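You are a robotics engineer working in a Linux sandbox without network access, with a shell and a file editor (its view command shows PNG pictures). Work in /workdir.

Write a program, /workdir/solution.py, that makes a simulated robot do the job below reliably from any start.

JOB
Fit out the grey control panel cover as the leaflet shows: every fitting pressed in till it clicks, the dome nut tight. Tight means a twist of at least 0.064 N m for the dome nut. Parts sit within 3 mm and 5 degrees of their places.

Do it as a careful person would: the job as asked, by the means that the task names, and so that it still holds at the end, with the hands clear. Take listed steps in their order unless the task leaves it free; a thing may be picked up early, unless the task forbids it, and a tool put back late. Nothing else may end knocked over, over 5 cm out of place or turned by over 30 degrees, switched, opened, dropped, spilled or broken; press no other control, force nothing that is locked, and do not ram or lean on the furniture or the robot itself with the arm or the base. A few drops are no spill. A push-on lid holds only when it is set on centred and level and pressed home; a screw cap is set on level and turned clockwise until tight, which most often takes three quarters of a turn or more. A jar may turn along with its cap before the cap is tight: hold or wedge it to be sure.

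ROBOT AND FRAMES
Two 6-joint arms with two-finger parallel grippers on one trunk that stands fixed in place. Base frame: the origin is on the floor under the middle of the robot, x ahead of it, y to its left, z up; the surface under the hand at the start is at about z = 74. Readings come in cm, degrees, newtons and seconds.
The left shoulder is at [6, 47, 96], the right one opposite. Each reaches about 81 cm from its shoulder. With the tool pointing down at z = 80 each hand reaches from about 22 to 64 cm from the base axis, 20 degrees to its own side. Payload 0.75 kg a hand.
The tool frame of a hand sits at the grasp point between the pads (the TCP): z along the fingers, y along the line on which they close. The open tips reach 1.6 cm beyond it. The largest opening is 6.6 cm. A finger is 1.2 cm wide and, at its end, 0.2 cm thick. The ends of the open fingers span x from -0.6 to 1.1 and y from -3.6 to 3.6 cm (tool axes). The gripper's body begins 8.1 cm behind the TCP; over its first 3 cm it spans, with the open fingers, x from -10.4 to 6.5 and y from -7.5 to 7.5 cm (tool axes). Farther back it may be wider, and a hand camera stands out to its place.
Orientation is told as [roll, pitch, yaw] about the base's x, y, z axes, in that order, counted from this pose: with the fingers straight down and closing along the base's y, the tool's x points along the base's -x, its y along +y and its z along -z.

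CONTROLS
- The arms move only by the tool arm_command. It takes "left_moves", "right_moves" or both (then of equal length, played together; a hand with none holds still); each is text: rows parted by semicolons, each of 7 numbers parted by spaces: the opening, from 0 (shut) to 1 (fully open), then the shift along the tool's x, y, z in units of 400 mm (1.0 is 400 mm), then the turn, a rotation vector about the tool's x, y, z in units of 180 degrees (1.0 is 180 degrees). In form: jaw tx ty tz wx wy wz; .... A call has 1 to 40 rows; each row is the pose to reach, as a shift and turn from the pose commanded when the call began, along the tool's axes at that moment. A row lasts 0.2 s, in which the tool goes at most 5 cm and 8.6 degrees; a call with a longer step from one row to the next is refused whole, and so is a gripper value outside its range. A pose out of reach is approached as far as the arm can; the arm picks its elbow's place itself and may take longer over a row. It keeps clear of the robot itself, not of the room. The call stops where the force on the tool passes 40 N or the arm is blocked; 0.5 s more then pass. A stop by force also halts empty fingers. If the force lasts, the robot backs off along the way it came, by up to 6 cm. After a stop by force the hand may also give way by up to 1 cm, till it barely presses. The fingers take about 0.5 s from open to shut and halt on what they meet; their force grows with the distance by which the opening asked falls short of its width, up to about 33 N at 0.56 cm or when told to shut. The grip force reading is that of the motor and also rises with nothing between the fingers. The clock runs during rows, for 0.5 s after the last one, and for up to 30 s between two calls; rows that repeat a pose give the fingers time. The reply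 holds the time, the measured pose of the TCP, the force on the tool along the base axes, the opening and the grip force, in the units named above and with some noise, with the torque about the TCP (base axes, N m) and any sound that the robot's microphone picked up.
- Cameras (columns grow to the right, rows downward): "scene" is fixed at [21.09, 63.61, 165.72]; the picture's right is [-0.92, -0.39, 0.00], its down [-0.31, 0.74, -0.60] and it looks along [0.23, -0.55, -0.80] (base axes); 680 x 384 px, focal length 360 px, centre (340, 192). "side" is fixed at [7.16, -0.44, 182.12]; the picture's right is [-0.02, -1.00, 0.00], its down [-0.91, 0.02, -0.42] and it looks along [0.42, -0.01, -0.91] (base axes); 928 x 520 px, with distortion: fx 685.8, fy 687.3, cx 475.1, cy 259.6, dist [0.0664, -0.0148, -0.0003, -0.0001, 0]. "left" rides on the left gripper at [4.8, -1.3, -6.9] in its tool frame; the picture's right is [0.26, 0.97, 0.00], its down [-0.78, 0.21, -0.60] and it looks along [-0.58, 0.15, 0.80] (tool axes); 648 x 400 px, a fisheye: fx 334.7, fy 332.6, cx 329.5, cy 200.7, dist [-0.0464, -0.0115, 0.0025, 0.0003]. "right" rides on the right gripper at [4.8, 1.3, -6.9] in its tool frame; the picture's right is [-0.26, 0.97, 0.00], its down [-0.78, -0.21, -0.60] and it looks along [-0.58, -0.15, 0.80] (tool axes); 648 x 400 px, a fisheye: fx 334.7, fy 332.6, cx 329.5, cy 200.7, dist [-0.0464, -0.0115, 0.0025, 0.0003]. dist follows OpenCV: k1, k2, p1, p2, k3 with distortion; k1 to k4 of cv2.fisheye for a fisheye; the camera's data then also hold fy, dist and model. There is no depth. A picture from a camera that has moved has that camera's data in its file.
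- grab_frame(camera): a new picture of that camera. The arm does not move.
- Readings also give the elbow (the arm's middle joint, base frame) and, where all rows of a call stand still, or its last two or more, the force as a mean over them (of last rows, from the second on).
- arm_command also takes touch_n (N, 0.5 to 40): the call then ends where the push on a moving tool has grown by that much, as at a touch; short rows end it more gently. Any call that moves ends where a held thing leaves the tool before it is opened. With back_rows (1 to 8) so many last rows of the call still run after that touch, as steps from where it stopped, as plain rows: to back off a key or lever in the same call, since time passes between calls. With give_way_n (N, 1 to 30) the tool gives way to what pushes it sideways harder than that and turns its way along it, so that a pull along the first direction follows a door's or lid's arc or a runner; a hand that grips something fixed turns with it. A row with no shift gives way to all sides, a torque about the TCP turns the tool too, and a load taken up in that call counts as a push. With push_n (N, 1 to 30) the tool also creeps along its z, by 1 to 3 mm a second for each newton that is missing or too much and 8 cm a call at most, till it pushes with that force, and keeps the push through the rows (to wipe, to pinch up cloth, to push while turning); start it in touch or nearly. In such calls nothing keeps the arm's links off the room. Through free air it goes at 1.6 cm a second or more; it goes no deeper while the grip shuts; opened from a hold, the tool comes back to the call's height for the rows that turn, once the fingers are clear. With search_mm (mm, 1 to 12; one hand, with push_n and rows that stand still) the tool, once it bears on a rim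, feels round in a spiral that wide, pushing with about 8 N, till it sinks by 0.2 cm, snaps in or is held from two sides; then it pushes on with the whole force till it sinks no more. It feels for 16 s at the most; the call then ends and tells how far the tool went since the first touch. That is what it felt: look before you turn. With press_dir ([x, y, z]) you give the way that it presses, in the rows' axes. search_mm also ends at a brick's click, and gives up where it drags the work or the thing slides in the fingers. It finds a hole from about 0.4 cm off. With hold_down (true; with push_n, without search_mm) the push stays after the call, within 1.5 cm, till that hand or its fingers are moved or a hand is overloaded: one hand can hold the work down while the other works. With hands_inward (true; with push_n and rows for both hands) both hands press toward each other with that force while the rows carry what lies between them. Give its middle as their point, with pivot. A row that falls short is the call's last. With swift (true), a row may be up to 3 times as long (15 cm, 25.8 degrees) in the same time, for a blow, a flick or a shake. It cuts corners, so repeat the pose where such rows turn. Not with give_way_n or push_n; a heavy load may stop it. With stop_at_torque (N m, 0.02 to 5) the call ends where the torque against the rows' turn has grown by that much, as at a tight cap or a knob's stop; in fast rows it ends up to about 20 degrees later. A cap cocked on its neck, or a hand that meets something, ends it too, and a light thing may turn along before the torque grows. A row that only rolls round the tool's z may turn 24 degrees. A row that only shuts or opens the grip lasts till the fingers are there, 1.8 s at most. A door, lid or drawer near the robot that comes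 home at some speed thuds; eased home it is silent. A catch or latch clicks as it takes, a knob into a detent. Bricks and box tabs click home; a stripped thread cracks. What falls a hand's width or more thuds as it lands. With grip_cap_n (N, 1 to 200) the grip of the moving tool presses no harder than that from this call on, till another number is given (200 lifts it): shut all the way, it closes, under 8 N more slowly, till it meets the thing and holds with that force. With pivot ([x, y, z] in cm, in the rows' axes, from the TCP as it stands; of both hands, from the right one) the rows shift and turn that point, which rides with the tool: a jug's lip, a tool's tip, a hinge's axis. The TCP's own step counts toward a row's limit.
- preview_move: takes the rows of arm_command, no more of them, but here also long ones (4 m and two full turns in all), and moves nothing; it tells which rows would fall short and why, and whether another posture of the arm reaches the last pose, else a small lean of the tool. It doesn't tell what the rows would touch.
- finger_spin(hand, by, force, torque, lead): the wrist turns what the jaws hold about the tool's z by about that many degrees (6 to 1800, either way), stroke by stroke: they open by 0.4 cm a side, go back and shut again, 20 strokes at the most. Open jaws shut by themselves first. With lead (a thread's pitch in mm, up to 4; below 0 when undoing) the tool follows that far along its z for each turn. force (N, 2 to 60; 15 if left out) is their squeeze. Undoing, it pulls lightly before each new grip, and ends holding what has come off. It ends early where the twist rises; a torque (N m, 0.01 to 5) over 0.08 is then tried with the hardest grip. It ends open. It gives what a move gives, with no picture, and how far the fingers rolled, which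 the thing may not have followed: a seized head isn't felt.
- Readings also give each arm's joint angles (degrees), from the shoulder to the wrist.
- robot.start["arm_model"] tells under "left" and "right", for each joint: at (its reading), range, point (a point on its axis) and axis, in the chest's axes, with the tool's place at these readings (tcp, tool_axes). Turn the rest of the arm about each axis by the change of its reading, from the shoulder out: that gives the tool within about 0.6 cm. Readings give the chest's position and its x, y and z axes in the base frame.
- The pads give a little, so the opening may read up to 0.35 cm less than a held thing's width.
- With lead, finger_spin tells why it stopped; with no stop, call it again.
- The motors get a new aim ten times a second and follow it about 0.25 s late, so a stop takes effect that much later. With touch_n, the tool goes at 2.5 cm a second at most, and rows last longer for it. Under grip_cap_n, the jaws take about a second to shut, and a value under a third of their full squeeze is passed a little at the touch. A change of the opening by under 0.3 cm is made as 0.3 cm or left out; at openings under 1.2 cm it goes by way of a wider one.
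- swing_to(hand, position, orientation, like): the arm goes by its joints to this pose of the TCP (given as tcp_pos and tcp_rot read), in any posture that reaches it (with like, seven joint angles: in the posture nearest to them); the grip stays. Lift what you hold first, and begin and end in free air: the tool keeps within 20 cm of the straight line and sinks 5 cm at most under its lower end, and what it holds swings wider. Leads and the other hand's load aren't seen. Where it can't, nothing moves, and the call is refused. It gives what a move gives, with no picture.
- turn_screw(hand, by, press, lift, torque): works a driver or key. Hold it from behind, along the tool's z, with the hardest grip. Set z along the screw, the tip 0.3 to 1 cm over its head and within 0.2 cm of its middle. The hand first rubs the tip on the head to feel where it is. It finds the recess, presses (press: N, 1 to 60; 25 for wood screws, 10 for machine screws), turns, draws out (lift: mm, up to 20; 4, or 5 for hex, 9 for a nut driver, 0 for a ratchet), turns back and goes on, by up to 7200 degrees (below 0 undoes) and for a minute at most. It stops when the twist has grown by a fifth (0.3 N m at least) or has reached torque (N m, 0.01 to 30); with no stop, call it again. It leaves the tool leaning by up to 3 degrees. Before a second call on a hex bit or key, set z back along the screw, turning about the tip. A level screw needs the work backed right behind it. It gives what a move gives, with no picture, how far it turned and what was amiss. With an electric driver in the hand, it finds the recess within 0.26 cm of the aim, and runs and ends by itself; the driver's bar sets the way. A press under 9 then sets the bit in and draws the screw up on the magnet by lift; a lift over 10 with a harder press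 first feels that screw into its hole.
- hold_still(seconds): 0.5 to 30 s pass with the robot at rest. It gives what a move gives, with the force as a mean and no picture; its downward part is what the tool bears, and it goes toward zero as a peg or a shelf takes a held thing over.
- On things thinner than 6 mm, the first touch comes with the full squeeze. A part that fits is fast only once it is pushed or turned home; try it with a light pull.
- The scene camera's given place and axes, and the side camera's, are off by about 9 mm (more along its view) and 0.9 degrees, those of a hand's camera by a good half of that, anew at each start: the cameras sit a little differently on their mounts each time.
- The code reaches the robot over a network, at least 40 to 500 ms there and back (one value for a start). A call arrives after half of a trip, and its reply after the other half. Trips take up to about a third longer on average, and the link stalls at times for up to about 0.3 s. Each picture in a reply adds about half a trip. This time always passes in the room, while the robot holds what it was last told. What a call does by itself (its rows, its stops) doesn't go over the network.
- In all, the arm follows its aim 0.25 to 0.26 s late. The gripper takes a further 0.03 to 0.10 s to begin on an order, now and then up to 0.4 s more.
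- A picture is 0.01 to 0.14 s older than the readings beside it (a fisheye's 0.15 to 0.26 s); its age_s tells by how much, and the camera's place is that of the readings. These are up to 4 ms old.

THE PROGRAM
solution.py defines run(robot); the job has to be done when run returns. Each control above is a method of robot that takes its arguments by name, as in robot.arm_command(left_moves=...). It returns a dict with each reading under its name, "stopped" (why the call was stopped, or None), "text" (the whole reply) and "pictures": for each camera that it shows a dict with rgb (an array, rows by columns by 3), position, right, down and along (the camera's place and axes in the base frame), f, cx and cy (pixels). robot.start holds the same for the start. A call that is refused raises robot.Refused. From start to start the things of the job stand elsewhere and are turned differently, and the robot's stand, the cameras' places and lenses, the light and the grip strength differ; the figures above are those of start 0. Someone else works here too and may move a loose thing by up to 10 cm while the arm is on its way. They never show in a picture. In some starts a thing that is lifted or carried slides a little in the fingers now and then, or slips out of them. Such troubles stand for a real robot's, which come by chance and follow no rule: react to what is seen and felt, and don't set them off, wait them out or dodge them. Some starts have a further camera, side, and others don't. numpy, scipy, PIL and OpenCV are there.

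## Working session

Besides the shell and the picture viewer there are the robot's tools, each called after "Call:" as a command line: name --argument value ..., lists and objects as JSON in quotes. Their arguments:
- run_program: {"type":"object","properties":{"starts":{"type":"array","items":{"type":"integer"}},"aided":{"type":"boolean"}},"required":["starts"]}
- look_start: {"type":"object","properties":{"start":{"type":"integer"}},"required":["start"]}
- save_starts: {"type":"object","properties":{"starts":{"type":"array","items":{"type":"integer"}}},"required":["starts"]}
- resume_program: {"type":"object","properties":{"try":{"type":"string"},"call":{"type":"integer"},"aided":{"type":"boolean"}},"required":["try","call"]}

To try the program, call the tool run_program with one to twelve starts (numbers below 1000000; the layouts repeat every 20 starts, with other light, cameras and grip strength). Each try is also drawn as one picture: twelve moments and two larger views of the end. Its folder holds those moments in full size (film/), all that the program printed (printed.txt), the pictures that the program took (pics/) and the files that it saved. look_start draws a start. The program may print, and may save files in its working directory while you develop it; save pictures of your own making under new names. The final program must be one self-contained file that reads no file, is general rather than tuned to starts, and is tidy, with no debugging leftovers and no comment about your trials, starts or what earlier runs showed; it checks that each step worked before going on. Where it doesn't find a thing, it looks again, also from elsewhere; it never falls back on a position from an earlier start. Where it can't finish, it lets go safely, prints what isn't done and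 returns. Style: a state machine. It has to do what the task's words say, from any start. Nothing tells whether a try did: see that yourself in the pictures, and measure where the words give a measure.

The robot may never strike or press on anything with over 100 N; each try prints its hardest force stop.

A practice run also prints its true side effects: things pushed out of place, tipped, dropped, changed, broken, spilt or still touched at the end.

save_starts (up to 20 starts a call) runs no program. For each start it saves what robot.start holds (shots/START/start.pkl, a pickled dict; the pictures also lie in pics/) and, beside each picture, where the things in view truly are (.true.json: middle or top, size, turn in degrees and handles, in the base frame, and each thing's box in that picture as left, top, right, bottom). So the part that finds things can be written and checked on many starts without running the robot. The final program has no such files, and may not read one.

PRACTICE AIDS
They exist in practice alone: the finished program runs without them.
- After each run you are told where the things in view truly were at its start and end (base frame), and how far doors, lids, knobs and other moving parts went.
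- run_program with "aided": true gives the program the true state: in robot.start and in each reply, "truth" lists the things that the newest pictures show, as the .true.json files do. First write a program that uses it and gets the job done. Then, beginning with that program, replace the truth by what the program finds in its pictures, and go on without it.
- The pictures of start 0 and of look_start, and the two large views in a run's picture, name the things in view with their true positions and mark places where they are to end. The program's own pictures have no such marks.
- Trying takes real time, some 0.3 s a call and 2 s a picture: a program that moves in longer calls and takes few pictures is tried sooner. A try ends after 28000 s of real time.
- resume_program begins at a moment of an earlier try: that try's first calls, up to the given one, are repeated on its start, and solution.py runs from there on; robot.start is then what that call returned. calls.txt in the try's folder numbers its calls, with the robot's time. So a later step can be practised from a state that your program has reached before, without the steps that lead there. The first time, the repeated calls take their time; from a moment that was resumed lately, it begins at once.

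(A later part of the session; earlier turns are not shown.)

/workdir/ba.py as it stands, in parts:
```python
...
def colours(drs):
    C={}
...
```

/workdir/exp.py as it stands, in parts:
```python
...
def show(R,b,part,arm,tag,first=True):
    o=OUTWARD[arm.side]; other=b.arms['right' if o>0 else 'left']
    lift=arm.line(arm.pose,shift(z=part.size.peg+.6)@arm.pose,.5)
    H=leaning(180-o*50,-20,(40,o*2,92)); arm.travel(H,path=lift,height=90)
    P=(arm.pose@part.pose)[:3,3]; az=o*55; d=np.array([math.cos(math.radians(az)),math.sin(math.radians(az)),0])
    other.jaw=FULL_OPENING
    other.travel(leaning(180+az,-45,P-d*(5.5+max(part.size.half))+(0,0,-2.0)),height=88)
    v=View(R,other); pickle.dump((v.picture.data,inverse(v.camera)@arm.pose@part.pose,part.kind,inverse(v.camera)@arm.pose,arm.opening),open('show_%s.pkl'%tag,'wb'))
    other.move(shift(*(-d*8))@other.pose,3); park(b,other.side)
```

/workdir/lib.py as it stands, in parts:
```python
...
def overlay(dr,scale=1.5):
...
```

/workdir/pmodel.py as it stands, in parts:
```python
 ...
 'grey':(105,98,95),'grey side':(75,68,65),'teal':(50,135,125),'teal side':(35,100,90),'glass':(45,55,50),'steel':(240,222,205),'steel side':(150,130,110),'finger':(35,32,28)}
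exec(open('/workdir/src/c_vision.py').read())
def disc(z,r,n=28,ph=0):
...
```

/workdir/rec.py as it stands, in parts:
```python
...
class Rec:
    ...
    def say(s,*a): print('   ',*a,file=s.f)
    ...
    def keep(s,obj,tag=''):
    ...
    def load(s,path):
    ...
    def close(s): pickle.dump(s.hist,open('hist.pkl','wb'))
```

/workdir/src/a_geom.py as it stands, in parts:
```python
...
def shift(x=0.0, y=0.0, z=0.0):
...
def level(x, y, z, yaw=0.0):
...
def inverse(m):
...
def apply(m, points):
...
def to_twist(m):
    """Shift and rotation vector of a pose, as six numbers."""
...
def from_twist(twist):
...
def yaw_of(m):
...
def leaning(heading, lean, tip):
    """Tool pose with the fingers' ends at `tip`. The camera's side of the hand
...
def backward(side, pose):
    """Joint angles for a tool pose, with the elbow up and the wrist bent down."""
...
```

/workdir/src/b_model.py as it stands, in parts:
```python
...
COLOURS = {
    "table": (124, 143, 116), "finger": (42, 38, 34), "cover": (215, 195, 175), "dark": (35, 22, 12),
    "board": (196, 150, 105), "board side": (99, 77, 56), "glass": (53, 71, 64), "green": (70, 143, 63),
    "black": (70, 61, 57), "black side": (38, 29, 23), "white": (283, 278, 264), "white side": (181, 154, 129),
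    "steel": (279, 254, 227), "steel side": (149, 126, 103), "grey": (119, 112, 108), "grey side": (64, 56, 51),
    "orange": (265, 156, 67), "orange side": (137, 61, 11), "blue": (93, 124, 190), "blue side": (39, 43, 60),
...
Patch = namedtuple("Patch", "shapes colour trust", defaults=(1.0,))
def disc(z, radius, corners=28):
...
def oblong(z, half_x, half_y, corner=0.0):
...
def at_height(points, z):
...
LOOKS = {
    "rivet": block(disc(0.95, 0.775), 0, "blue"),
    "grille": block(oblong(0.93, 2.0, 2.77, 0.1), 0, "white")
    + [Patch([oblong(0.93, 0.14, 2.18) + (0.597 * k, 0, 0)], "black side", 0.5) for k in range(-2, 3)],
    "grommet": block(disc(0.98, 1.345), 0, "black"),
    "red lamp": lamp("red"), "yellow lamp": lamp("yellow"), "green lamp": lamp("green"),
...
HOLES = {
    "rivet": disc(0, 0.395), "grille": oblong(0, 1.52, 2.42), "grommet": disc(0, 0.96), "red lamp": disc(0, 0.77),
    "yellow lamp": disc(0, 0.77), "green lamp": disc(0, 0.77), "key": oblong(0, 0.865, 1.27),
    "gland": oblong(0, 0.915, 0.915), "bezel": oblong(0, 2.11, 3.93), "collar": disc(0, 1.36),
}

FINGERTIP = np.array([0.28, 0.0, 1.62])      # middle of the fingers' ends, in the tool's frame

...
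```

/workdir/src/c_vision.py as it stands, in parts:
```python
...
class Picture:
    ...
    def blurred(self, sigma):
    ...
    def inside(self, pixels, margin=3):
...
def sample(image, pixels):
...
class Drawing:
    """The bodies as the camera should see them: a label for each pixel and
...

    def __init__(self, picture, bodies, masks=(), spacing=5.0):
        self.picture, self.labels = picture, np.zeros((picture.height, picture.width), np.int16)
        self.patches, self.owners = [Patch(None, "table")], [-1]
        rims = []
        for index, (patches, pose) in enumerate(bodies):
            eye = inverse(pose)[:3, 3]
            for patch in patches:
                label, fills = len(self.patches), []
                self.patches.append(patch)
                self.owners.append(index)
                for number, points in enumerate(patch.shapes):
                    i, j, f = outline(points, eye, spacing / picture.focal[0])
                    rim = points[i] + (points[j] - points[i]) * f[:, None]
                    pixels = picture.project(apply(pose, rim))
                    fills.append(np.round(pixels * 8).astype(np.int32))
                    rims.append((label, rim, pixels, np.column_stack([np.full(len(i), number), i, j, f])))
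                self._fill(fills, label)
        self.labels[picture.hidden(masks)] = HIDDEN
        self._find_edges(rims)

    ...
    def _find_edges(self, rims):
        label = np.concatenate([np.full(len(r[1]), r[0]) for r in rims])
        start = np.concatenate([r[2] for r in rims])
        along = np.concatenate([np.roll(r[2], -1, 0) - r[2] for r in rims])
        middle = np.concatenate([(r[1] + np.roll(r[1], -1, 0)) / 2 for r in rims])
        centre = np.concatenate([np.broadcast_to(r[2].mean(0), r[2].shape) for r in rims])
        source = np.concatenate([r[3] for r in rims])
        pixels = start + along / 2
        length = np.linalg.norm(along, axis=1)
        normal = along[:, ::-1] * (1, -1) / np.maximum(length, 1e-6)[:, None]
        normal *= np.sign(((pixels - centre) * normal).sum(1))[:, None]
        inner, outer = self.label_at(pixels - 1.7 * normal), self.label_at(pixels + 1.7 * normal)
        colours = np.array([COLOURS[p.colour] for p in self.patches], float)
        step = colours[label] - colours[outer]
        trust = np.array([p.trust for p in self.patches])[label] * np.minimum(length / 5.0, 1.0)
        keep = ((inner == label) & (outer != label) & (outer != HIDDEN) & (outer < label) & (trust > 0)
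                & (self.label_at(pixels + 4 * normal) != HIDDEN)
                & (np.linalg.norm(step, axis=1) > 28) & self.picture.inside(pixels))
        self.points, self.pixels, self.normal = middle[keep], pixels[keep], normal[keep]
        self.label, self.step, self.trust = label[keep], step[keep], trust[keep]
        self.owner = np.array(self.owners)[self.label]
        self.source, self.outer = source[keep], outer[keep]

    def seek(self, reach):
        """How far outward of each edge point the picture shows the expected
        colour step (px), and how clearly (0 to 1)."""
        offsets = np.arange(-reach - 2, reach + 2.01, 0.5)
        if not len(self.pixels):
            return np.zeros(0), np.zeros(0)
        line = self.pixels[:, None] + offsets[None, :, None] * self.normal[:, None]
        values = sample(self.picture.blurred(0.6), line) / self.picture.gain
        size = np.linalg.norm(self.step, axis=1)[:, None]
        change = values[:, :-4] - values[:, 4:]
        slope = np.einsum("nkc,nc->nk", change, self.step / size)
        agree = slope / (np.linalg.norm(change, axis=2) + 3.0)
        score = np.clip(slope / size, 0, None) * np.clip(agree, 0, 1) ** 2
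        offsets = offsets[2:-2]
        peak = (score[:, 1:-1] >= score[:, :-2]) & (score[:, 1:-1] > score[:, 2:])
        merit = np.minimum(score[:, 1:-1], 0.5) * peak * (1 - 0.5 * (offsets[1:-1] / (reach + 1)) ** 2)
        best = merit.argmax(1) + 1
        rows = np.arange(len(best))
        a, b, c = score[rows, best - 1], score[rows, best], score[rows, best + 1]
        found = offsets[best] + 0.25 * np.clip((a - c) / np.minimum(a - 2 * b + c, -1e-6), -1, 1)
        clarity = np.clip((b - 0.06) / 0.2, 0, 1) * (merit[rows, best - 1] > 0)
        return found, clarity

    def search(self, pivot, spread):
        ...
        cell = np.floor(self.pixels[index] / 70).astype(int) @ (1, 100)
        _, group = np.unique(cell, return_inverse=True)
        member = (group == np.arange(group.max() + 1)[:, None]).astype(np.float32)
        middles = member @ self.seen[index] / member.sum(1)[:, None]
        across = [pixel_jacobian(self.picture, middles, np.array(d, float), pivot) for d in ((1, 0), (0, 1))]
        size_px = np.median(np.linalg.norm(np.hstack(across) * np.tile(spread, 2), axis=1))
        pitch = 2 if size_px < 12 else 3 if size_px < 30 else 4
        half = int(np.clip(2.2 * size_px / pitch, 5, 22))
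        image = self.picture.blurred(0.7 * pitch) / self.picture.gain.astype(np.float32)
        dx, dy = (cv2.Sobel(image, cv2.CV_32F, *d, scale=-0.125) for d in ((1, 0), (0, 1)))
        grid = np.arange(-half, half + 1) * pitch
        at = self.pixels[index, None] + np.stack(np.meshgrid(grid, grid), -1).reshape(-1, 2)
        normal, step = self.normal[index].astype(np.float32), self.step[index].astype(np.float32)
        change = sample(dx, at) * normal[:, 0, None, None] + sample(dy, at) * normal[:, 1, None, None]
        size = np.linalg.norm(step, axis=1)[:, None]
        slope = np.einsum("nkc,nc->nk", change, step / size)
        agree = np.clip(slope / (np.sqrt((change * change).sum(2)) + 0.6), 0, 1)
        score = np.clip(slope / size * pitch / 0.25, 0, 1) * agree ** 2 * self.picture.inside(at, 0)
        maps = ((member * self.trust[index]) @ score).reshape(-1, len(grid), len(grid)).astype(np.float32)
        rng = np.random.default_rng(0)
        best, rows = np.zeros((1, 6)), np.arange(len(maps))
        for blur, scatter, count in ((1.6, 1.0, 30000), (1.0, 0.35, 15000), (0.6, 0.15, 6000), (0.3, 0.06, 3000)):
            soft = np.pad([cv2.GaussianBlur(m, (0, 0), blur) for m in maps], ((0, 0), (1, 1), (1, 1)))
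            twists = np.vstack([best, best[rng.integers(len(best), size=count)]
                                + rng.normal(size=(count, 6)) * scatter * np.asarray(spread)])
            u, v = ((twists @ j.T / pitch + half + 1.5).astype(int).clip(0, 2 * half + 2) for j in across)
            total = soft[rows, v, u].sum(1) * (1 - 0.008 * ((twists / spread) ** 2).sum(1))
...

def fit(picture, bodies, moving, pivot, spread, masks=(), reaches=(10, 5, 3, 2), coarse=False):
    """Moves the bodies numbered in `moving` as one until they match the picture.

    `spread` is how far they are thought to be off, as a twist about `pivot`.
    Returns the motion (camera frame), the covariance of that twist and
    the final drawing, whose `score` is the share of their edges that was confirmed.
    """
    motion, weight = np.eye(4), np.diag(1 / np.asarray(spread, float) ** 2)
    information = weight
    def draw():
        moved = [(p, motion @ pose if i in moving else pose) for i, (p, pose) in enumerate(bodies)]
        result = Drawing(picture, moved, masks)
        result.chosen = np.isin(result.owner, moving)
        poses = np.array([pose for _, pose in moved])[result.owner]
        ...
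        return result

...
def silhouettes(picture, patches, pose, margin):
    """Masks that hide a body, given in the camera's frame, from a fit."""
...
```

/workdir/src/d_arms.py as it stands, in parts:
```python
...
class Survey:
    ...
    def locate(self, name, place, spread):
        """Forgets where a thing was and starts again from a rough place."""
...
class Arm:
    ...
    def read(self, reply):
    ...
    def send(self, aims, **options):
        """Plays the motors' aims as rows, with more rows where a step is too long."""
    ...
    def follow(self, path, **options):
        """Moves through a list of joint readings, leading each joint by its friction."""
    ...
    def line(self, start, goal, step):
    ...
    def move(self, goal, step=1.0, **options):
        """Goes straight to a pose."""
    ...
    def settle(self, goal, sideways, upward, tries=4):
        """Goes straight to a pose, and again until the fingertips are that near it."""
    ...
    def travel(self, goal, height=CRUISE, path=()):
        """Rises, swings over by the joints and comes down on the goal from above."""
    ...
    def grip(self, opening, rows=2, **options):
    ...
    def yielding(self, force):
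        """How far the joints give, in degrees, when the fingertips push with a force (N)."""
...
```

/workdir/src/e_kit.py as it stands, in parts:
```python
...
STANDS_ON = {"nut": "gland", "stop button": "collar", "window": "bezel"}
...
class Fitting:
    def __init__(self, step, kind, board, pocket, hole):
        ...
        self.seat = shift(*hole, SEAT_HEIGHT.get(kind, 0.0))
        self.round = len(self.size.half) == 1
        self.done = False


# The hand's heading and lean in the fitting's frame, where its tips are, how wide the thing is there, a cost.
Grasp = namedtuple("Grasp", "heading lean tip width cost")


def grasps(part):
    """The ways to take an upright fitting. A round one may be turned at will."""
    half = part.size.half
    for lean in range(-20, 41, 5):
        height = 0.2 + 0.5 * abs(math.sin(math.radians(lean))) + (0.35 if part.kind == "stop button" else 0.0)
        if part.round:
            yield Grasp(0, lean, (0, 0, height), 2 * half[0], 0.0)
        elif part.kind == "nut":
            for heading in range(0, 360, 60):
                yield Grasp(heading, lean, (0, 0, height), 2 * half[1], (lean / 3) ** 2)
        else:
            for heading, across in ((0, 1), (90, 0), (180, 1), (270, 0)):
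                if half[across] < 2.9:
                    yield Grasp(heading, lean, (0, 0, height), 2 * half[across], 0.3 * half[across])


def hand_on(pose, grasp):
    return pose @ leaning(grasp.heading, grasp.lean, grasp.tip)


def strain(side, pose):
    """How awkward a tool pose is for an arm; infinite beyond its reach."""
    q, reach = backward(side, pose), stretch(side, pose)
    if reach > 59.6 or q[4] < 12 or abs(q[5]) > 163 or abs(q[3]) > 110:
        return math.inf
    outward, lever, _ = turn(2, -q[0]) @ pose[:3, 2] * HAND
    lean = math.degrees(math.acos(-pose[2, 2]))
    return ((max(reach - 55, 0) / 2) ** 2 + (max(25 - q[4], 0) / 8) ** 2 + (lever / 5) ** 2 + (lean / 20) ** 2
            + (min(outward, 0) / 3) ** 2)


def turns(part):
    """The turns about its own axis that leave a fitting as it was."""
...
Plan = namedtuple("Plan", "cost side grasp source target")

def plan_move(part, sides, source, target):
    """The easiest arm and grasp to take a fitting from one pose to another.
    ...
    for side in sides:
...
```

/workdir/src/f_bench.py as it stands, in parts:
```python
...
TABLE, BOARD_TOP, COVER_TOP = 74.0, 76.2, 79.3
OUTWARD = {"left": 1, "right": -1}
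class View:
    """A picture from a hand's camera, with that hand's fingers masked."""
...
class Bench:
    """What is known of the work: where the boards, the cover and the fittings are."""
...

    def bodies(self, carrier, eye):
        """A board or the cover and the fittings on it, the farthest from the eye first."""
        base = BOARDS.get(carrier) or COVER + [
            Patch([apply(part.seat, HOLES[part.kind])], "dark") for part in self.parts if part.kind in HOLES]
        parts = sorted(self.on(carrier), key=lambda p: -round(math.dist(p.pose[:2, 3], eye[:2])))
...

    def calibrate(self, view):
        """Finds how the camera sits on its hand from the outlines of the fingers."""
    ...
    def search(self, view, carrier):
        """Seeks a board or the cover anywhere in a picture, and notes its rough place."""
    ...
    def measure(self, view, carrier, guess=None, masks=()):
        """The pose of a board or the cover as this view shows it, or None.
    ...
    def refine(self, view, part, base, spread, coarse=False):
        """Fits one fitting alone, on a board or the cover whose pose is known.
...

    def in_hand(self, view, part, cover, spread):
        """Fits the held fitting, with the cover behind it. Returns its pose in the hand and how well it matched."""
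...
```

```bash
cd /workdir && export OMP_NUM_THREADS=1 && python3 - <<'E'
import re
p='src/c_vision.py'; s=open(p).read()
s=s.replace('''    def __init__(self, picture, bodies, masks=(), spacing=5.0):
        self.picture, self.labels = picture, np.zeros((picture.height, picture.width), np.int16)
''','''    def __init__(self, picture, bodies, masks=(), alone=False, spacing=5.0):
        """Edges of bodies drawn `alone` are told by their own colour only, whatever lies behind."""
        self.picture, self.labels = picture, np.zeros((picture.height, picture.width), np.int16)
        self.alone = alone
''')
s=s.replace('''        colours = np.array([COLOURS[p.colour] for p in self.patches], float)
        step = colours[label] - colours[outer]
''','''        self.colours = np.array([COLOURS[p.colour] for p in self.patches], np.float32)
        step = self.colours[label] - self.colours[outer]
''')
s=s.replace('''& (np.linalg.norm(step, axis=1) > 28) & self.picture.inside(pixels))''','''& (self.alone | (np.linalg.norm(step, axis=1) > 28)) & self.picture.inside(pixels))''')
s=s.replace('''        self.source, self.outer = source[keep], outer[keep]

''','''        self.source, self.outer = source[keep], outer[keep]

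    def learn_colours(self):
        """Takes each patch's colour from the picture, shade included."""
        for label in np.unique(self.label):
            seen = self.picture.rgb[self.labels == label]
            if len(seen) > 30:
                self.colours[label] = np.median(seen, axis=0) / self.picture.gain

    def contrast(self, inner, outer, index):
        """How much the colours met just inside and outside of edge points look like those edges."""
        if self.alone:
            own = self.colours[self.label[index]][:, None]
            near, far = (np.linalg.norm(rgb - own, axis=2) for rgb in (inner, outer))
            scale = 0.5 * np.linalg.norm(own, axis=2) + 25
            return np.clip(far - near, 0, None) / scale / (1 + (near / (0.5 * far + 0.3 * scale)) ** 4)
        size = np.linalg.norm(self.step[index], axis=1)[:, None]
        slope = np.einsum("nkc,nc->nk", inner - outer, self.step[index] / size)
        agree = slope / (np.linalg.norm(inner - outer, axis=2) + 3.0)
        return np.clip(slope / size, 0, None) * np.clip(agree, 0, 1) ** 2

''')
s=s.replace('''        size = np.linalg.norm(self.step, axis=1)[:, None]
        change = values[:, :-4] - values[:, 4:]
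        slope = np.einsum("nkc,nc->nk", change, self.step / size)
        agree = slope / (np.linalg.norm(change, axis=2) + 3.0)
        score = np.clip(slope / size, 0, None) * np.clip(agree, 0, 1) ** 2
''','''        score = self.contrast(values[:, :-4], values[:, 4:], slice(None))
''')
a=s.index("        image = self.picture.blurred(0.7 * pitch)"); b=s.index("        maps = ((member")
s=s[:a]+'''        image = self.picture.blurred(0.5 * pitch) / self.picture.gain.astype(np.float32)
        grid = np.arange(-half, half + 1) * pitch
        at = self.pixels[index, None] + np.stack(np.meshgrid(grid, grid), -1).reshape(-1, 2)
        span = 0.8 * pitch * self.normal[index, None]
        score = self.contrast(sample(image, at - span), sample(image, at + span), index)
        score = np.minimum(score / 0.42, 1) * self.picture.inside(at, 0)
'''+s[b:]
s=s.replace('''            colours = np.array([COLOURS[p.colour] for p in self.patches], float)
            ratio = self.picture.rgb[::6, ::6][plain] / colours[labels[plain]]''','''            ratio = self.picture.rgb[::6, ::6][plain] / self.colours[labels[plain]]''')
s=s.replace("reaches=(10, 5, 3, 2), coarse=False):","reaches=(10, 5, 3, 2), coarse=False, alone=False):")
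s=s.replace('''        result = Drawing(picture, moved, masks)
''','''        result = Drawing(picture, moved, masks, alone)
        if alone:
            result.learn_colours()
''')
open(p,'w').write(s)

p='src/b_model.py'; s=open(p).read()
s=s.replace('''FINGERTIP = np.array''','''
def peg(kind, length):
    """The part of a fitting that goes into its hole."""
    rim = HOLES[kind] - 0.045 * np.sign(HOLES[kind]) if len(HOLES[kind]) == 4 else HOLES[kind]
    if len(rim) > 4:
        rim = rim * (1 - 0.045 / np.linalg.norm(rim[0]))
    colour = LOOKS[kind][0].colour
    return [Patch([np.vstack([rim, at_height(rim, -length)])], colour, 0.6)]


FINGERTIP = np.array''')
s=s.replace('''"collar": disc(0, 1.36),
}''','''"collar": disc(0, 1.36),
    "stop button": disc(0, 0.92), "window": oblong(0, 1.59, 3.19),
}''')
open(p,'w').write(s)

p='src/f_bench.py'; s=open(p).read()
s=s.replace('if part.kind in HOLES]','if part.kind not in STANDS_ON]')
a=s.index("    def in_hand(")
s=s[:a]+'''    def in_hand(self, view, part, spread):
        """Fits the held fitting. Returns its pose in the hand and how well it matched."""
        mount = view.arm.mount
        motion, _, view.drawing = fit(view.picture, [(part.whole, mount @ part.pose)], [0], mount @ shift(*FINGERTIP),
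                                      spread, view.masks, reaches=(6, 4, 3, 2), coarse=True, alone=True)
        return inverse(mount) @ motion @ mount @ part.pose, view.drawing.score

    def loose(self, view, part, spread):
        """Fits a fitting that is on nothing known. Returns its pose and how well it matched."""
        pose = inverse(view.camera) @ part.pose
        pivot = inverse(view.camera) @ shift(*part.pose[:3, 3])
        motion, _, view.drawing = fit(view.picture, [(part.whole, pose)], [0], pivot, spread, view.masks,
                                      reaches=(6, 4, 3, 2), coarse=True, alone=True)
        return view.camera @ motion @ pose, view.drawing.score
'''
open(p,'w').write(s)

p='src/e_kit.py'; s=open(p).read()
s=s.replace('''        self.round = len''','''        self.whole = (peg(kind, self.size.peg) if self.size.peg else []) + self.looks
        self.round = len''')
a=s.index("# The hand's heading"); b=s.index("def strain")
s=s[:a]+'''# The hand's heading and lean in the fitting's frame, where its tips are, how wide the thing is there, a cost.
# A skewed hand comes at it aslant by so many degrees, and the fitting turns square between the pads.
Grasp = namedtuple("Grasp", "heading lean tip width cost skew", defaults=(0,))


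def grasps(part, skews=(0,)):
    """The ways to take an upright fitting. A round one may be turned at will."""
    half = part.size.half
    for lean in range(-20, 41, 5):
        height = 0.2 + 0.5 * abs(math.sin(math.radians(lean))) + (0.35 if part.kind == "stop button" else 0.0)
        if part.round:
            yield Grasp(0, lean, (0, 0, height), 2 * half[0], 0.0)
        elif part.kind == "nut":
            for heading in range(0, 360, 60):
                yield Grasp(heading, lean, (0, 0, height), 2 * half[1], (lean / 3) ** 2)
        elif part.kind == "bezel":
            for (heading, ahead), end in itertools.product(((0, 1), (180, -1)), (1, -1)):
                yield Grasp(heading, lean, (ahead * lean / 75, end * 3.835, height), 1.29, 0.0)
        elif part.kind == "window":
            for heading, along, skew in itertools.product((90, 270), (0, 1.3, -1.3, 2.4, -2.4), skews):
                if abs(along) + abs(skew) / 25 < 2.5:
                    yield Grasp(heading, lean, (0, along, height), 2 * half[0], along ** 2 / 3 + abs(skew) / 2, skew)
        else:
            for heading, across in ((0, 1), (90, 0), (180, 1), (270, 0)):
                yield Grasp(heading, lean, (0, 0, height), 2 * half[across], 0.3 * half[across])


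def hand_on(pose, grasp, skew=0):
    return pose @ leaning(grasp.heading + skew, grasp.lean, grasp.tip)


'''+s[b:]
a=s.index("def plan_move")
s=s[:a]+'''def plan_move(part, sides, source, target, free=False):
    """The easiest arm and grasp to take a fitting from one pose to another.
    `source` and `target` of the plan are the turns to give those poses."""
    best = Plan(math.inf, None, None, None, None)
    for side in sides:
        for grasp in grasps(part, range(-30, 31, 10) if free else (0,)):
            ends = []
            for pose, choices, skew in ((source, turns(part) if part.round else [np.eye(4)], grasp.skew),
                                        (target, turns(part), 0)):
                hands = [hand_on(pose @ choice, grasp, skew) for choice in choices]
                ends.append([(cost, backward(side, hand)[5], choice) for hand, choice in zip(hands, choices)
                             if (cost := strain(side, hand)) < 30])
            for first, second in itertools.product(*ends):
                cost = grasp.cost + 0.6 * first[0] + second[0] + (abs(first[1] - second[1]) + abs(first[1])) / 200
                if cost < best.cost:
                    best = Plan(cost, side, grasp, first[2], second[2])
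    return best
'''
open(p,'w').write(s)
E
cat > t7.py <<'E'
from rec import *
class F: 
    start={'time_s':0}; Refused=None
os.chdir('/tmp'); R=Rec(F()); os.chdir('/workdir')
def pic(path):
    d=json.load(open(path[:-4]+'.json')); d['rgb']=cv2.imread(path)[:,:,::-1].copy(); return d
print(sorted(os.listdir('runs/007_start0/st')))
print(json.load(open('runs/007_start0/pics/015_left.json')))
ims=[]
for st,pn in (('011','015'),('028','037'),('050','066')):
    b,part,plan,seat=R.load('runs/007_start0/st/%s.pkl'%st); arm=b.arms['left']
    part.whole=peg(part.kind,part.size.peg)+part.looks
    class RB: 
        def grab_frame(s,camera): return {'pictures':{camera:pic('runs/007_start0/pics/%s_left.png'%pn)}}
    v=View(RB(),arm)
    for pert in ((0,0,0,0,0,0),(.25,0,.1,0,5,0),(-.2,0,.2,0,-6,0)):
        p0=part.pose; part.pose=shift(*FINGERTIP)@from_twist(np.array(pert,float))@shift(*-FINGERTIP)@p0
        t=time.time(); held,sc=b.in_hand(v,part,(.25,.03,.25,.5,5,.5)); part.pose=p0
        print(st,pert,'%.2f'%sc,to_twist(inverse(p0)@held),'%.2f'%(time.time()-t))
        if not any(pert): ims.append(cv2.resize(overlay(v.drawing)[130:430,330:730],None,fx=1.5,fy=1.5))
cv2.imwrite('v/a.png',np.hstack(ims))
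E
python3 t7.py
```

```text
['011.pkl', '013.pkl', '022.pkl', '026.pkl', '028.pkl', '030.pkl', '039.pkl', '043.pkl', '050.pkl', '052.pkl', '061.pkl']
{'position': [41.13, 20.78, 89.78], 'right': [0.1586, 0.985, -0.0683], 'down': [0.8024, -0.0882, 0.5902], 'along': [0.5753, -0.1484, -0.8043], 'f': 334.7, 'cx': 329.5, 'cy': 200.7, 'fy': 332.6, 'dist': [-0.0464, -0.0115, 0.0025, 0.0003], 'model': 'fisheye', 'age_s': 0.191}
011 (0, 0, 0, 0, 0, 0) 0.70 [ 0.02 -0.01 -0.03  0.05 -8.28  0.06] 0.11
011 (0.25, 0, 0.1, 0, 5, 0) 0.70 [ 0.07 -0.01  0.02  0.03 -9.56  0.07] 0.12
011 (-0.2, 0, 0.2, 0, -6, 0) 0.61 [-0.04 -0.   -0.05 -0.    1.73 -0.01] 0.11
028 (0, 0, 0, 0, 0, 0) 0.65 [-0.03 -0.   -0.03  0.02 -1.82 -0.  ] 0.10
028 (0.25, 0, 0.1, 0, 5, 0) 0.70 [ 0.04  0.    0.01  0.03 -3.81 -0.01] 0.07
028 (-0.2, 0, 0.2, 0, -6, 0) 0.60 [-0.11 -0.01 -0.1  -0.02  1.58  0.01] 0.06
050 (0, 0, 0, 0, 0, 0) 0.83 [ 0.03  0.   -0.04  0.01  1.06  0.13] 0.15
050 (0.25, 0, 0.1, 0, 5, 0) 0.58 [-0.21  0.02 -0.07  0.04 -0.58  0.03] 0.12
050 (-0.2, 0, 0.2, 0, -6, 0) 0.82 [ 0.05  0.   -0.06  0.04  0.82  0.11] 0.13
```

View /workdir/v/a.png

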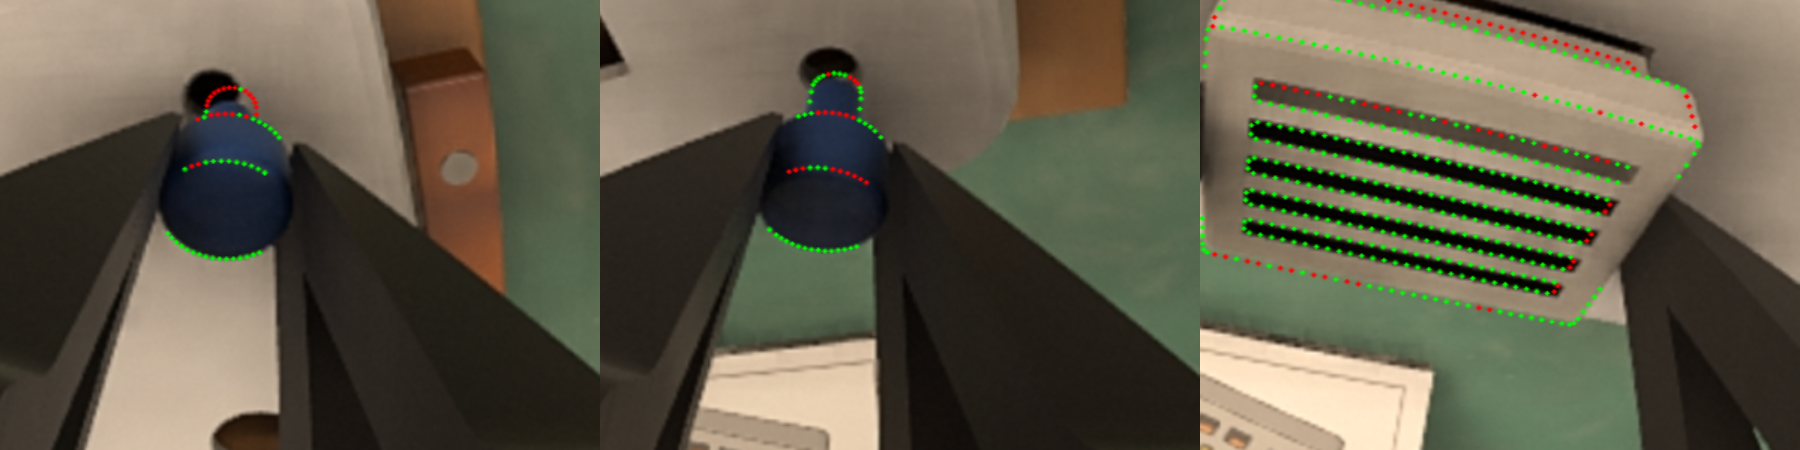

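```bash
cd /workdir && export OMP_NUM_THREADS=1 && cat > src/g_job.py <<'E'
# ----------------------------------------------------------------- the job

RELAY = (33.0, 3.0)                          # where one hand stands a fitting for the other


class Job:
    """The state machine. Each state is a method that returns the next state."""

    def __init__(self, robot):
        self.robot, self.bench = robot, Bench(robot)
        self.part = self.plan = self.arm = self.source = self.seat = None
        self.relay = None                    # where the fitting is to stand on the table first
        self.attempt = 0

    # Helpers.

    def park(self, side):
        arm, outward = self.bench.arms[side], OUTWARD[side]
        if outward * arm.tip[1] < 22:
            arm.travel(leaning(180 - 15 * outward, 0, (40, 36 * outward, 90)))

    def holding(self):
        return abs(self.arm.opening - self.plan.grasp.width) < 0.45

    def raised(self, height):
        """The hand's pose with the held fitting so high above its seat."""
        return shift(z=height) @ self.seat @ inverse(self.part.pose)

    def offset(self):
        """The twist from the seat to the held fitting, in the base's axes."""
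        at = shift(*self.seat[:3, 3])
        return to_twist(inverse(at) @ self.arm.pose @ self.part.pose @ inverse(self.seat) @ at)

    # States.

    def survey(self):
        bench = self.bench
        for side, arm in bench.arms.items():
            arm.travel(leaning(180, -5, (46, 28 * OUTWARD[side] + 5, 101)), height=101)
        for side, arm in bench.arms.items():
            view = View(self.robot, arm)
            ok = bench.calibrate(view)
            note("calibrated", ok)  # dev
            for carrier in (side, "cover"):
                pose = bench.measure(view, carrier, bench.search(view, carrier) if "left" in (side, carrier) or carrier == side else None)
                sketch(view, carrier)  # dev
                note(side, carrier, "%.2f" % view.drawing.score, bench.survey.state)  # dev
        return self.choose

    def choose(self):
        bench = self.bench
        waiting = [part for part in bench.parts if not part.done]
        if not waiting:
            return self.finish
        part = self.part = waiting[0]
        source, seat = bench.where(part), bench.survey.place("cover") @ part.seat
        self.plan, self.relay = plan_move(part, bench.arms, source, seat), None
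        if self.plan.cost > 9 and part.carrier != "table":
            for yaw in range(-30, 31, 15) if not part.round else (0,):
                stand = level(*RELAY, TABLE + part.size.peg, yaw)
                first, second = plan_move(part, bench.arms, source, stand, True), plan_move(part, bench.arms, stand, seat)
                total = 4 + 0.4 * first.cost + second.cost
                if total < self.plan.cost:
                    self.plan, self.relay = first._replace(cost=total), stand
        note("PLAN", part.kind, self.plan.side, "%.1f" % self.plan.cost, self.plan.grasp, "relay" if self.relay is not None else "")  # dev
        if self.plan.side is None:
            return self.give_up
        self.arm, self.attempt = bench.arms[self.plan.side], 0
        return self.approach

    def approach(self):
        bench, part, arm, plan = self.bench, self.part, self.arm, self.plan
        self.park("left" if arm.side == "right" else "right")
        arm.jaw = min(plan.grasp.width + (2.4 if plan.grasp.skew else 1.4), FULL_OPENING)
        above = shift(z=part.size.height + 1.0)
        arm.travel(above @ hand_on(bench.where(part) @ plan.source, plan.grasp, plan.grasp.skew))
        for _ in range(3):
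            view = View(self.robot, arm)
            if part.carrier == "table":
                self.source, score = bench.loose(view, part, (0.3, 0.3, 0.02, 0.1, 0.1, 0.01 if part.round else 4))
            else:
                base = bench.measure(view, part.carrier)
                sketch(view, "board")  # dev
                note("board %.2f" % view.drawing.score)  # dev
                if base is None:
                    return self.give_up
                self.source, score = bench.refine(view, part, base, (0.1, 0.1, 0.01, 0.1, 0.1, 0.01 if part.round else 2))
            sketch(view, "part")  # dev
            goal = hand_on(self.source @ plan.source, plan.grasp, plan.grasp.skew)
            miss = to_twist(inverse(shift(*arm.tip)) @ arm.pose @ inverse(above @ goal) @ shift(*arm.tip))
            note("part %.2f" % score, "off", to_twist(inverse(bench.where(part)) @ self.source), "miss", miss)  # dev
            if score < 0.3:
                return self.give_up
            if np.abs(miss[:3]).max() < 0.6 and np.abs(miss[3:]).max() < 2.5:
                break
            arm.move(above @ goal)
        if np.hypot(*miss[:2]) > 0.25:
            arm.move(shift(z=-0.6) @ above @ goal)
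        arm.settle(goal, 0.15, 0.13, 3)
        note("down", arm.tip - apply(goal, FINGERTIP))  # dev
        return self.grasp

    def grasp(self):
        part, arm, plan = self.part, self.arm, self.plan
        arm.grip(0)
        note("opening", arm.opening, "for", plan.grasp.width)  # dev
        tip = shift(*arm.tip)
        part.carrier = arm.side + " hand"
        part.pose = inverse(arm.pose) @ tip @ level(0, 0, 0, plan.grasp.skew) @ inverse(tip) @ self.source @ plan.source
        if plan.grasp.skew:
            arm.move(shift(z=part.size.peg + 1.0) @ arm.pose, 0.3)
            arm.grip(0)
            note("opening", arm.opening)  # dev
        return self.carry if self.holding() else self.give_up

    def carry(self):
        part, arm = self.part, self.arm
        place = self.bench.survey.place("cover") @ part.seat if self.relay is None else self.relay
        self.seat = place @ self.plan.target
        lift = arm.line(arm.pose, shift(z=part.size.peg + 0.6) @ arm.pose, 0.5)
        arm.travel(self.raised(part.size.peg + 1.2 if self.relay is None else 1.2), path=lift)
        return self.aim if self.holding() else self.give_up

    def aim(self):
        bench, part, arm = self.bench, self.part, self.arm
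        view = View(self.robot, arm)
        held, score = bench.in_hand(view, part, (0.25, 0.03, 0.25, 0.5, 1.5, 0.5))
        sketch(view, "held")  # dev
        note("held %.2f" % score, "slid", to_twist(inverse(part.pose) @ held))  # dev
        part.pose = held
        if self.relay is not None:
            return self.stand
        cover = bench.measure(view, "cover", masks=silhouettes(view.picture, part.whole, arm.mount @ held, 10))
        sketch(view, "cover")  # dev
        note("cover %.2f" % view.drawing.score)  # dev
        if cover is None:
            return self.give_up
        self.seat = cover @ part.seat @ self.plan.target
        note("vs survey", to_twist(inverse(bench.survey.place("cover") @ part.seat) @ cover @ part.seat), "off", self.offset())  # dev
        return self.screw if part.kind == "nut" else self.insert

    def stand(self):
        part, arm = self.part, self.arm
        arm.move(self.raised(0.5))
        arm.move(self.raised(-0.2), 0.15)
        note("stood", self.offset())  # dev
        pose = arm.pose @ part.pose @ inverse(self.plan.target)
        part.carrier, part.pose = "table", level(*pose[:2, 3], self.seat[2, 3], 0 if part.round else yaw_of(pose))
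        arm.grip(self.plan.grasp.width + 1.4)
        arm.move(shift(z=part.size.height + 1.0) @ arm.pose)
        return self.choose

    def insert(self):
        arm, peg = self.arm, self.part.size.peg
        arm.move(self.raised(peg + 0.5))
        note("above", self.offset())  # dev
        arm.follow(arm.line(arm.pose, self.raised(peg + 0.15), 0.3)
                   + arm.line(self.raised(peg + 0.15), self.raised(peg - 0.6), 0.15))
        note("landed", self.offset(), "depth %.2f" % (peg - self.offset()[2]))  # dev
        if peg - self.offset()[2] > 0.3:
            return self.press
        self.attempt += 1
        arm.move(self.raised(peg + 1.4), 0.4)
        return self.aim if self.attempt < 4 else self.give_up

    def press(self):
        arm = self.arm
        reply = arm.move(self.raised(0), 0.2)
        note("home", self.offset())  # dev
        rest, force = arm.aim, 0
        while "snap" not in reply["text"] and force < 30 and not reply["stopped"]:
            reply = arm.send([rest + arm.yielding((0, 0, -force - more)) for more in (3, 6, 6, 6)])
            force += 6
            note("force", force, self.offset())  # dev
        self.part.done = True
        if force:
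            arm.send([rest + arm.yielding((0, 0, -force / 2)), rest, rest])
        return self.release

    def screw(self):
        arm = self.arm
        arm.move(self.raised(1.4))
        note("above", self.offset())  # dev
        arm.move(self.raised(0.2), 0.15)
        note("landed", self.offset())  # dev
        for _ in range(3):
            reply = self.robot.finger_spin(hand=arm.side, by=1080, torque=0.1, lead=1.5)
            arm.read(reply)
            note("spun", self.offset())  # dev
            if "twist" in reply["text"] or "tight" in reply["text"]:
                break
        arm.aim = arm.joints + SAG
        self.part.done = True
        return self.release

    def release(self):
        part, arm = self.part, self.arm
        arm.grip(self.plan.grasp.width + 1.0)
        part.carrier, part.pose = "cover", part.seat
        arm.move(shift(z=part.size.height + 1.0) @ arm.pose)
        view = View(self.robot, arm)
        cover = self.bench.measure(view, "cover")
        if cover is not None:  # dev
            pose, score = self.bench.refine(view, part, cover, (0.1, 0.1, 0.3, 2, 2, 0.01 if part.round else 2), True)  # dev
            note("seated %.2f" % score, to_twist(inverse(cover @ part.seat) @ pose))  # dev
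        sketch(view, "seated")  # dev
        return self.choose

    def give_up(self):
        print("Not done:", ", ".join(part.kind for part in self.bench.parts if not part.done))
        return None

    def finish(self):
        for side in self.bench.arms:
            self.park(side)
        return None
E
python3 - <<'E'
p='/workdir/src/f_bench.py'; s=open(p).read()
s=s.replace('''    def bodies(self, carrier, eye):''','''    def where(self, part):
        return part.pose if part.carrier == "table" else self.survey.place(part.carrier) @ part.pose

    def bodies(self, carrier, eye):''')
open(p,'w').write(s)
E
cat > drv.py <<'E'
# development driver: runs the state machine with logging
import lib
from rec import *
def drive(robot,setup=None,resume=None,hook=None):
    R=Rec(robot); lib.note=R.say; lib.sketch=R.show
    try:
        if resume:
            job,name=R.load(resume); state=getattr(job,name)
            for a in job.bench.arms.values(): a.read(robot.start)
        else: job=Job(R); state=job.survey
        if setup: state=setup(job,R) or state
        while state:
            R.say('== '+state.__name__); R.keep((job,state.__name__),'_'+state.__name__)
            if hook: state=hook(job,R,state) or state
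            state=state()
    except Exception: R.say(traceback.format_exc()); print('crashed')
    R.close()
def start_no(): return int(os.getcwd().split('start')[-1])
def show(job,R):
    b,part,arm=job.bench,job.part,job.arm
    o=OUTWARD[arm.side]; other=b.arms['right' if o>0 else 'left']
    lift=arm.line(arm.pose,shift(z=part.size.peg+.6)@arm.pose,.5)
    H=leaning(180-o*50,0,(38,o*2,92))
    if job.plan.grasp.heading==0 and job.plan.grasp.lean>0 and part.round and False: H=leaning(-o*50,15,(38,o*2,92))
    cands=[leaning(h-o*50,job.plan.grasp.lean*1.0,(38,o*2,92)) for h in (0,180)]
    H=min(cands,key=lambda H:strain(arm.side,H)); arm.travel(H,path=lift,height=90)
    P=(arm.pose@part.pose)[:3,3]; az=o*55; d=np.array([math.cos(math.radians(az)),math.sin(math.radians(az)),0])
    other.jaw=FULL_OPENING
    other.travel(leaning(180+az,-50,P-d*(4.5+max(part.size.half))+(0,0,-3.0)),height=88)
    v=View(R,other); pickle.dump((v.picture.data,inverse(v.camera)@arm.pose@part.pose,part.kind,inverse(v.camera)@arm.pose,arm.opening),open('show_%s.pkl'%part.kind.replace(' ','_'),'wb'))
    other.move(shift(*(-d*8))@other.pose,3); job.park(other.side)
E
cat > solution.py <<'E'
import sys; sys.path.insert(0,'/workdir')
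from drv import *
LIST={0:[13,16],1:[14,18],2:[2,6,7],3:[8,12],4:[15,17],6:[5,10,11]}
def run(robot):
    s=start_no()
    def setup(job,R):
        for i,p in enumerate(job.bench.parts): p.done=i not in LIST[s]
    def hook(job,R,state):
        if state.__name__=='carry' and job.part.kind not in('grille',) and not (job.part.kind in('key','grommet') and s!=6) and job.relay is None and job.part.kind!='red lamp': show(job,R)
    drive(robot,setup,hook=hook)
E
cat > t5.py <<'E'
from rec import *
import lib
lib.note=lambda *a: print(*a)
lay=pickle.load(open('layouts.pkl','rb'))
class F: start=pickle.load(open('shots/0/start.pkl','rb'))
for s in map(int,sys.argv[1:]):
    job=Job(F()); S=job.bench.survey
    for c in ('left','right'): S.locate(c,(*lay[s,'side',c][:2,3],76.2,yaw_of(lay[s,'side',c])),(1,1,1,1))
    S.locate('cover',(53.3,5,79.3,0),(1,1,1,1))
    for p in job.bench.parts:
        t=time.time(); job.choose(); 
        if job.relay is not None: p.carrier='table'; p.pose=job.relay; job.choose(); print('   relay yaw',yaw_of(p.pose),'%.1fs'%(time.time()-t))
        p.done=True
E
python3 t5.py 0 10 | sed 's/np.float64//g' | cut -c1-170
```

```text
PLAN rivet left 1.7 Grasp(heading=0, lean=-15, tip=(0, 0, 0.3294095225512604), width=1.55, cost=0.0, skew=0) 
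PLAN rivet left 0.0 Grasp(heading=0, lean=0, tip=(0, 0, 0.2), width=1.55, cost=0.0, skew=0) 
PLAN rivet right 6.0 Grasp(heading=0, lean=25, tip=(0, 0, 0.4113091308703497), width=1.55, cost=0.0, skew=0) 
PLAN rivet right 0.0 Grasp(heading=0, lean=0, tip=(0, 0, 0.2), width=1.55, cost=0.0, skew=0) 
PLAN grille left 3.6 Grasp(heading=180, lean=-20, tip=(0, 0, 0.3710100716628344), width=5.54, cost=0.831, skew=0) 
PLAN grommet left 0.1 Grasp(heading=0, lean=-5, tip=(0, 0, 0.24357787137382908), width=2.69, cost=0.0, skew=0) 
PLAN grille right 12.6 Grasp(heading=0, lean=30, tip=(0, 0, 0.44999999999999996), width=5.54, cost=0.831, skew=0) 
PLAN grommet right 1.1 Grasp(heading=0, lean=-15, tip=(0, 0, 0.3294095225512604), width=2.69, cost=0.0, skew=0) 
PLAN red lamp right 5.0 Grasp(heading=0, lean=-5, tip=(0, 0, 0.24357787137382908), width=1.9, cost=0.0, skew=0) relay
PLAN red lamp left 0.9 Grasp(heading=0, lean=-15, tip=(0, 0, 0.3294095225512604), width=1.9, cost=0.0, skew=0) 
   relay yaw 0.0 0.6s
PLAN green lamp left 5.1 Grasp(heading=0, lean=25, tip=(0, 0, 0.4113091308703497), width=1.9, cost=0.0, skew=0) 
PLAN yellow lamp left 1.9 Grasp(heading=0, lean=-20, tip=(0, 0, 0.3710100716628344), width=1.9, cost=0.0, skew=0) 
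PLAN key left 1.1 Grasp(heading=180, lean=-5, tip=(0, 0, 0.24357787137382908), width=3.1, cost=0.46499999999999997, skew=0) 
PLAN key right 8.0 Grasp(heading=90, lean=20, tip=(0, 0, 0.3710100716628344), width=2.33, cost=0.3495, skew=0) 
PLAN gland left 0.6 Grasp(heading=180, lean=0, tip=(0, 0, 0.2), width=2.54, cost=0.381, skew=0) 
PLAN bezel left 11.2 Grasp(heading=180, lean=0, tip=(0.0, 3.835, 0.2), width=1.29, cost=0.0, skew=0) relay
PLAN bezel left 7.1 Grasp(heading=0, lean=25, tip=(0.3333333333333333, 3.835, 0.4113091308703497), width=1.29, cost=0.0, skew=0) 
   relay yaw -29.999999999999996 0.2s
PLAN collar right 0.9 Grasp(heading=0, lean=-15, tip=(0, 0, 0.3294095225512604), width=4.37, cost=0.0, skew=0) 
PLAN nut left 0.1 Grasp(heading=180, lean=0, tip=(0, 0, 0.2), width=2.38, cost=0.0, skew=0) 
PLAN stop button right 1.1 Grasp(heading=0, lean=-15, tip=(0, 0, 0.6794095225512604), width=3.17, cost=0.0, skew=0) 
PLAN window right 21.7 Grasp(heading=90, lean=5, tip=(0, 0, 0.24357787137382908), width=4.15, cost=0.0, skew=0) relay
PLAN window left 17.3 Grasp(heading=270, lean=35, tip=(0, 2.4, 0.48678821817552304), width=4.15, cost=1.92, skew=0) 
   relay yaw 0.0 1.4s
PLAN rivet left 1.8 Grasp(heading=0, lean=-15, tip=(0, 0, 0.3294095225512604), width=1.55, cost=0.0, skew=0) 
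PLAN rivet left 0.0 Grasp(heading=0, lean=0, tip=(0, 0, 0.2), width=1.55, cost=0.0, skew=0) 
PLAN rivet right 5.3 Grasp(heading=0, lean=25, tip=(0, 0, 0.4113091308703497), width=1.55, cost=0.0, skew=0) 
PLAN rivet right 0.0 Grasp(heading=0, lean=0, tip=(0, 0, 0.2), width=1.55, cost=0.0, skew=0) 
PLAN grille left 4.1 Grasp(heading=180, lean=-20, tip=(0, 0, 0.3710100716628344), width=5.54, cost=0.831, skew=0) 
PLAN grommet left 0.1 Grasp(heading=0, lean=-5, tip=(0, 0, 0.24357787137382908), width=2.69, cost=0.0, skew=0) 
PLAN grille right 13.1 Grasp(heading=0, lean=35, tip=(0, 0, 0.48678821817552304), width=5.54, cost=0.831, skew=0) 
PLAN grommet right 1.2 Grasp(heading=0, lean=-15, tip=(0, 0, 0.3294095225512604), width=2.69, cost=0.0, skew=0) 
PLAN red lamp right 5.6 Grasp(heading=0, lean=-20, tip=(0, 0, 0.3710100716628344), width=1.9, cost=0.0, skew=0) relay
PLAN red lamp left 0.9 Grasp(heading=0, lean=-15, tip=(0, 0, 0.3294095225512604), width=1.9, cost=0.0, skew=0) 
   relay yaw 0.0 0.6s
PLAN green lamp left 5.4 Grasp(heading=0, lean=25, tip=(0, 0, 0.4113091308703497), width=1.9, cost=0.0, skew=0) 
PLAN yellow lamp left 2.1 Grasp(heading=0, lean=-20, tip=(0, 0, 0.3710100716628344), width=1.9, cost=0.0, skew=0) 
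PLAN key left 1.1 Grasp(heading=90, lean=-5, tip=(0, 0, 0.24357787137382908), width=2.33, cost=0.3495, skew=0) 
PLAN key right 8.0 Grasp(heading=90, lean=20, tip=(0, 0, 0.3710100716628344), width=2.33, cost=0.3495, skew=0) 
PLAN gland left 0.6 Grasp(heading=180, lean=0, tip=(0, 0, 0.2), width=2.54, cost=0.381, skew=0) 
PLAN bezel left 7.9 Grasp(heading=0, lean=25, tip=(0.3333333333333333, 3.835, 0.4113091308703497), width=1.29, cost=0.0, skew=0) 
PLAN collar right 0.9 Grasp(heading=0, lean=-15, tip=(0, 0, 0.3294095225512604), width=4.37, cost=0.0, skew=0) 
PLAN nut left 0.2 Grasp(heading=180, lean=0, tip=(0, 0, 0.2), width=2.38, cost=0.0, skew=0) 
PLAN stop button right 0.9 Grasp(heading=0, lean=-15, tip=(0, 0, 0.6794095225512604), width=3.17, cost=0.0, skew=0) 
PLAN window right 32.2 Grasp(heading=90, lean=35, tip=(0, 0, 0.48678821817552304), width=4.15, cost=15.0, skew=-30) relay
PLAN window left 17.3 Grasp(heading=270, lean=35, tip=(0, 2.4, 0.48678821817552304), width=4.15, cost=1.92, skew=0) 
   relay yaw 0.0 1.2s
```

```bash
cd /workdir && export OMP_NUM_THREADS=1 && python3 - <<'E'
p='/workdir/src/e_kit.py'; s=open(p).read()
s=s.replace("for lean in range(-20, 41, 5):","for lean in range(-35, 41, 5):")
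s=s.replace("cost = grasp.cost + 0.6 * first[0] + second[0] + (abs(first[1] - second[1]) + abs(first[1])) / 200","""cost = (grasp.cost + (min(grasp.lean + 15, 0) / 7) ** 2 + 0.6 * first[0] + second[0]
                        + (abs(first[1] - second[1]) + abs(first[1])) / 200)""")
open(p,'w').write(s)
E
python3 t5.py 0 15 | sed 's/np.float64//g' | cut -c1-170 | grep -E "bezel|window|grille|green"; sed -i '1i import os; os.environ["OMP_NUM_THREADS"]="1"' lib.py; echo 'cv2.setNumThreads(1)' >> lib.py
```

```text
PLAN grille left 3.9 Grasp(heading=180, lean=-15, tip=(0, 0, 0.3294095225512604), width=5.54, cost=0.831, skew=0) 
PLAN grille right 12.6 Grasp(heading=0, lean=30, tip=(0, 0, 0.44999999999999996), width=5.54, cost=0.831, skew=0) 
PLAN green lamp left 5.1 Grasp(heading=0, lean=25, tip=(0, 0, 0.4113091308703497), width=1.9, cost=0.0, skew=0) 
PLAN bezel left 9.0 Grasp(heading=180, lean=-25, tip=(0.3333333333333333, 3.835, 0.4113091308703497), width=1.29, cost=0.0, skew=0) 
PLAN window right 21.7 Grasp(heading=90, lean=5, tip=(0, 0, 0.24357787137382908), width=4.15, cost=0.0, skew=0) relay
PLAN window left 17.3 Grasp(heading=270, lean=35, tip=(0, 2.4, 0.48678821817552304), width=4.15, cost=1.92, skew=0) 
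PLAN grille left 5.9 Grasp(heading=0, lean=25, tip=(0, 0, 0.4113091308703497), width=5.54, cost=0.831, skew=0) 
PLAN grille right 12.9 Grasp(heading=0, lean=30, tip=(0, 0, 0.44999999999999996), width=5.54, cost=0.831, skew=0) 
PLAN green lamp left 4.6 Grasp(heading=0, lean=25, tip=(0, 0, 0.4113091308703497), width=1.9, cost=0.0, skew=0) 
PLAN bezel left 8.9 Grasp(heading=180, lean=-25, tip=(0.3333333333333333, 3.835, 0.4113091308703497), width=1.29, cost=0.0, skew=0) 
PLAN window right 21.7 Grasp(heading=270, lean=-5, tip=(0, 0, 0.24357787137382908), width=4.15, cost=0.0, skew=0) relay
PLAN window left 17.3 Grasp(heading=270, lean=35, tip=(0, 2.4, 0.48678821817552304), width=4.15, cost=1.92, skew=0) 
```

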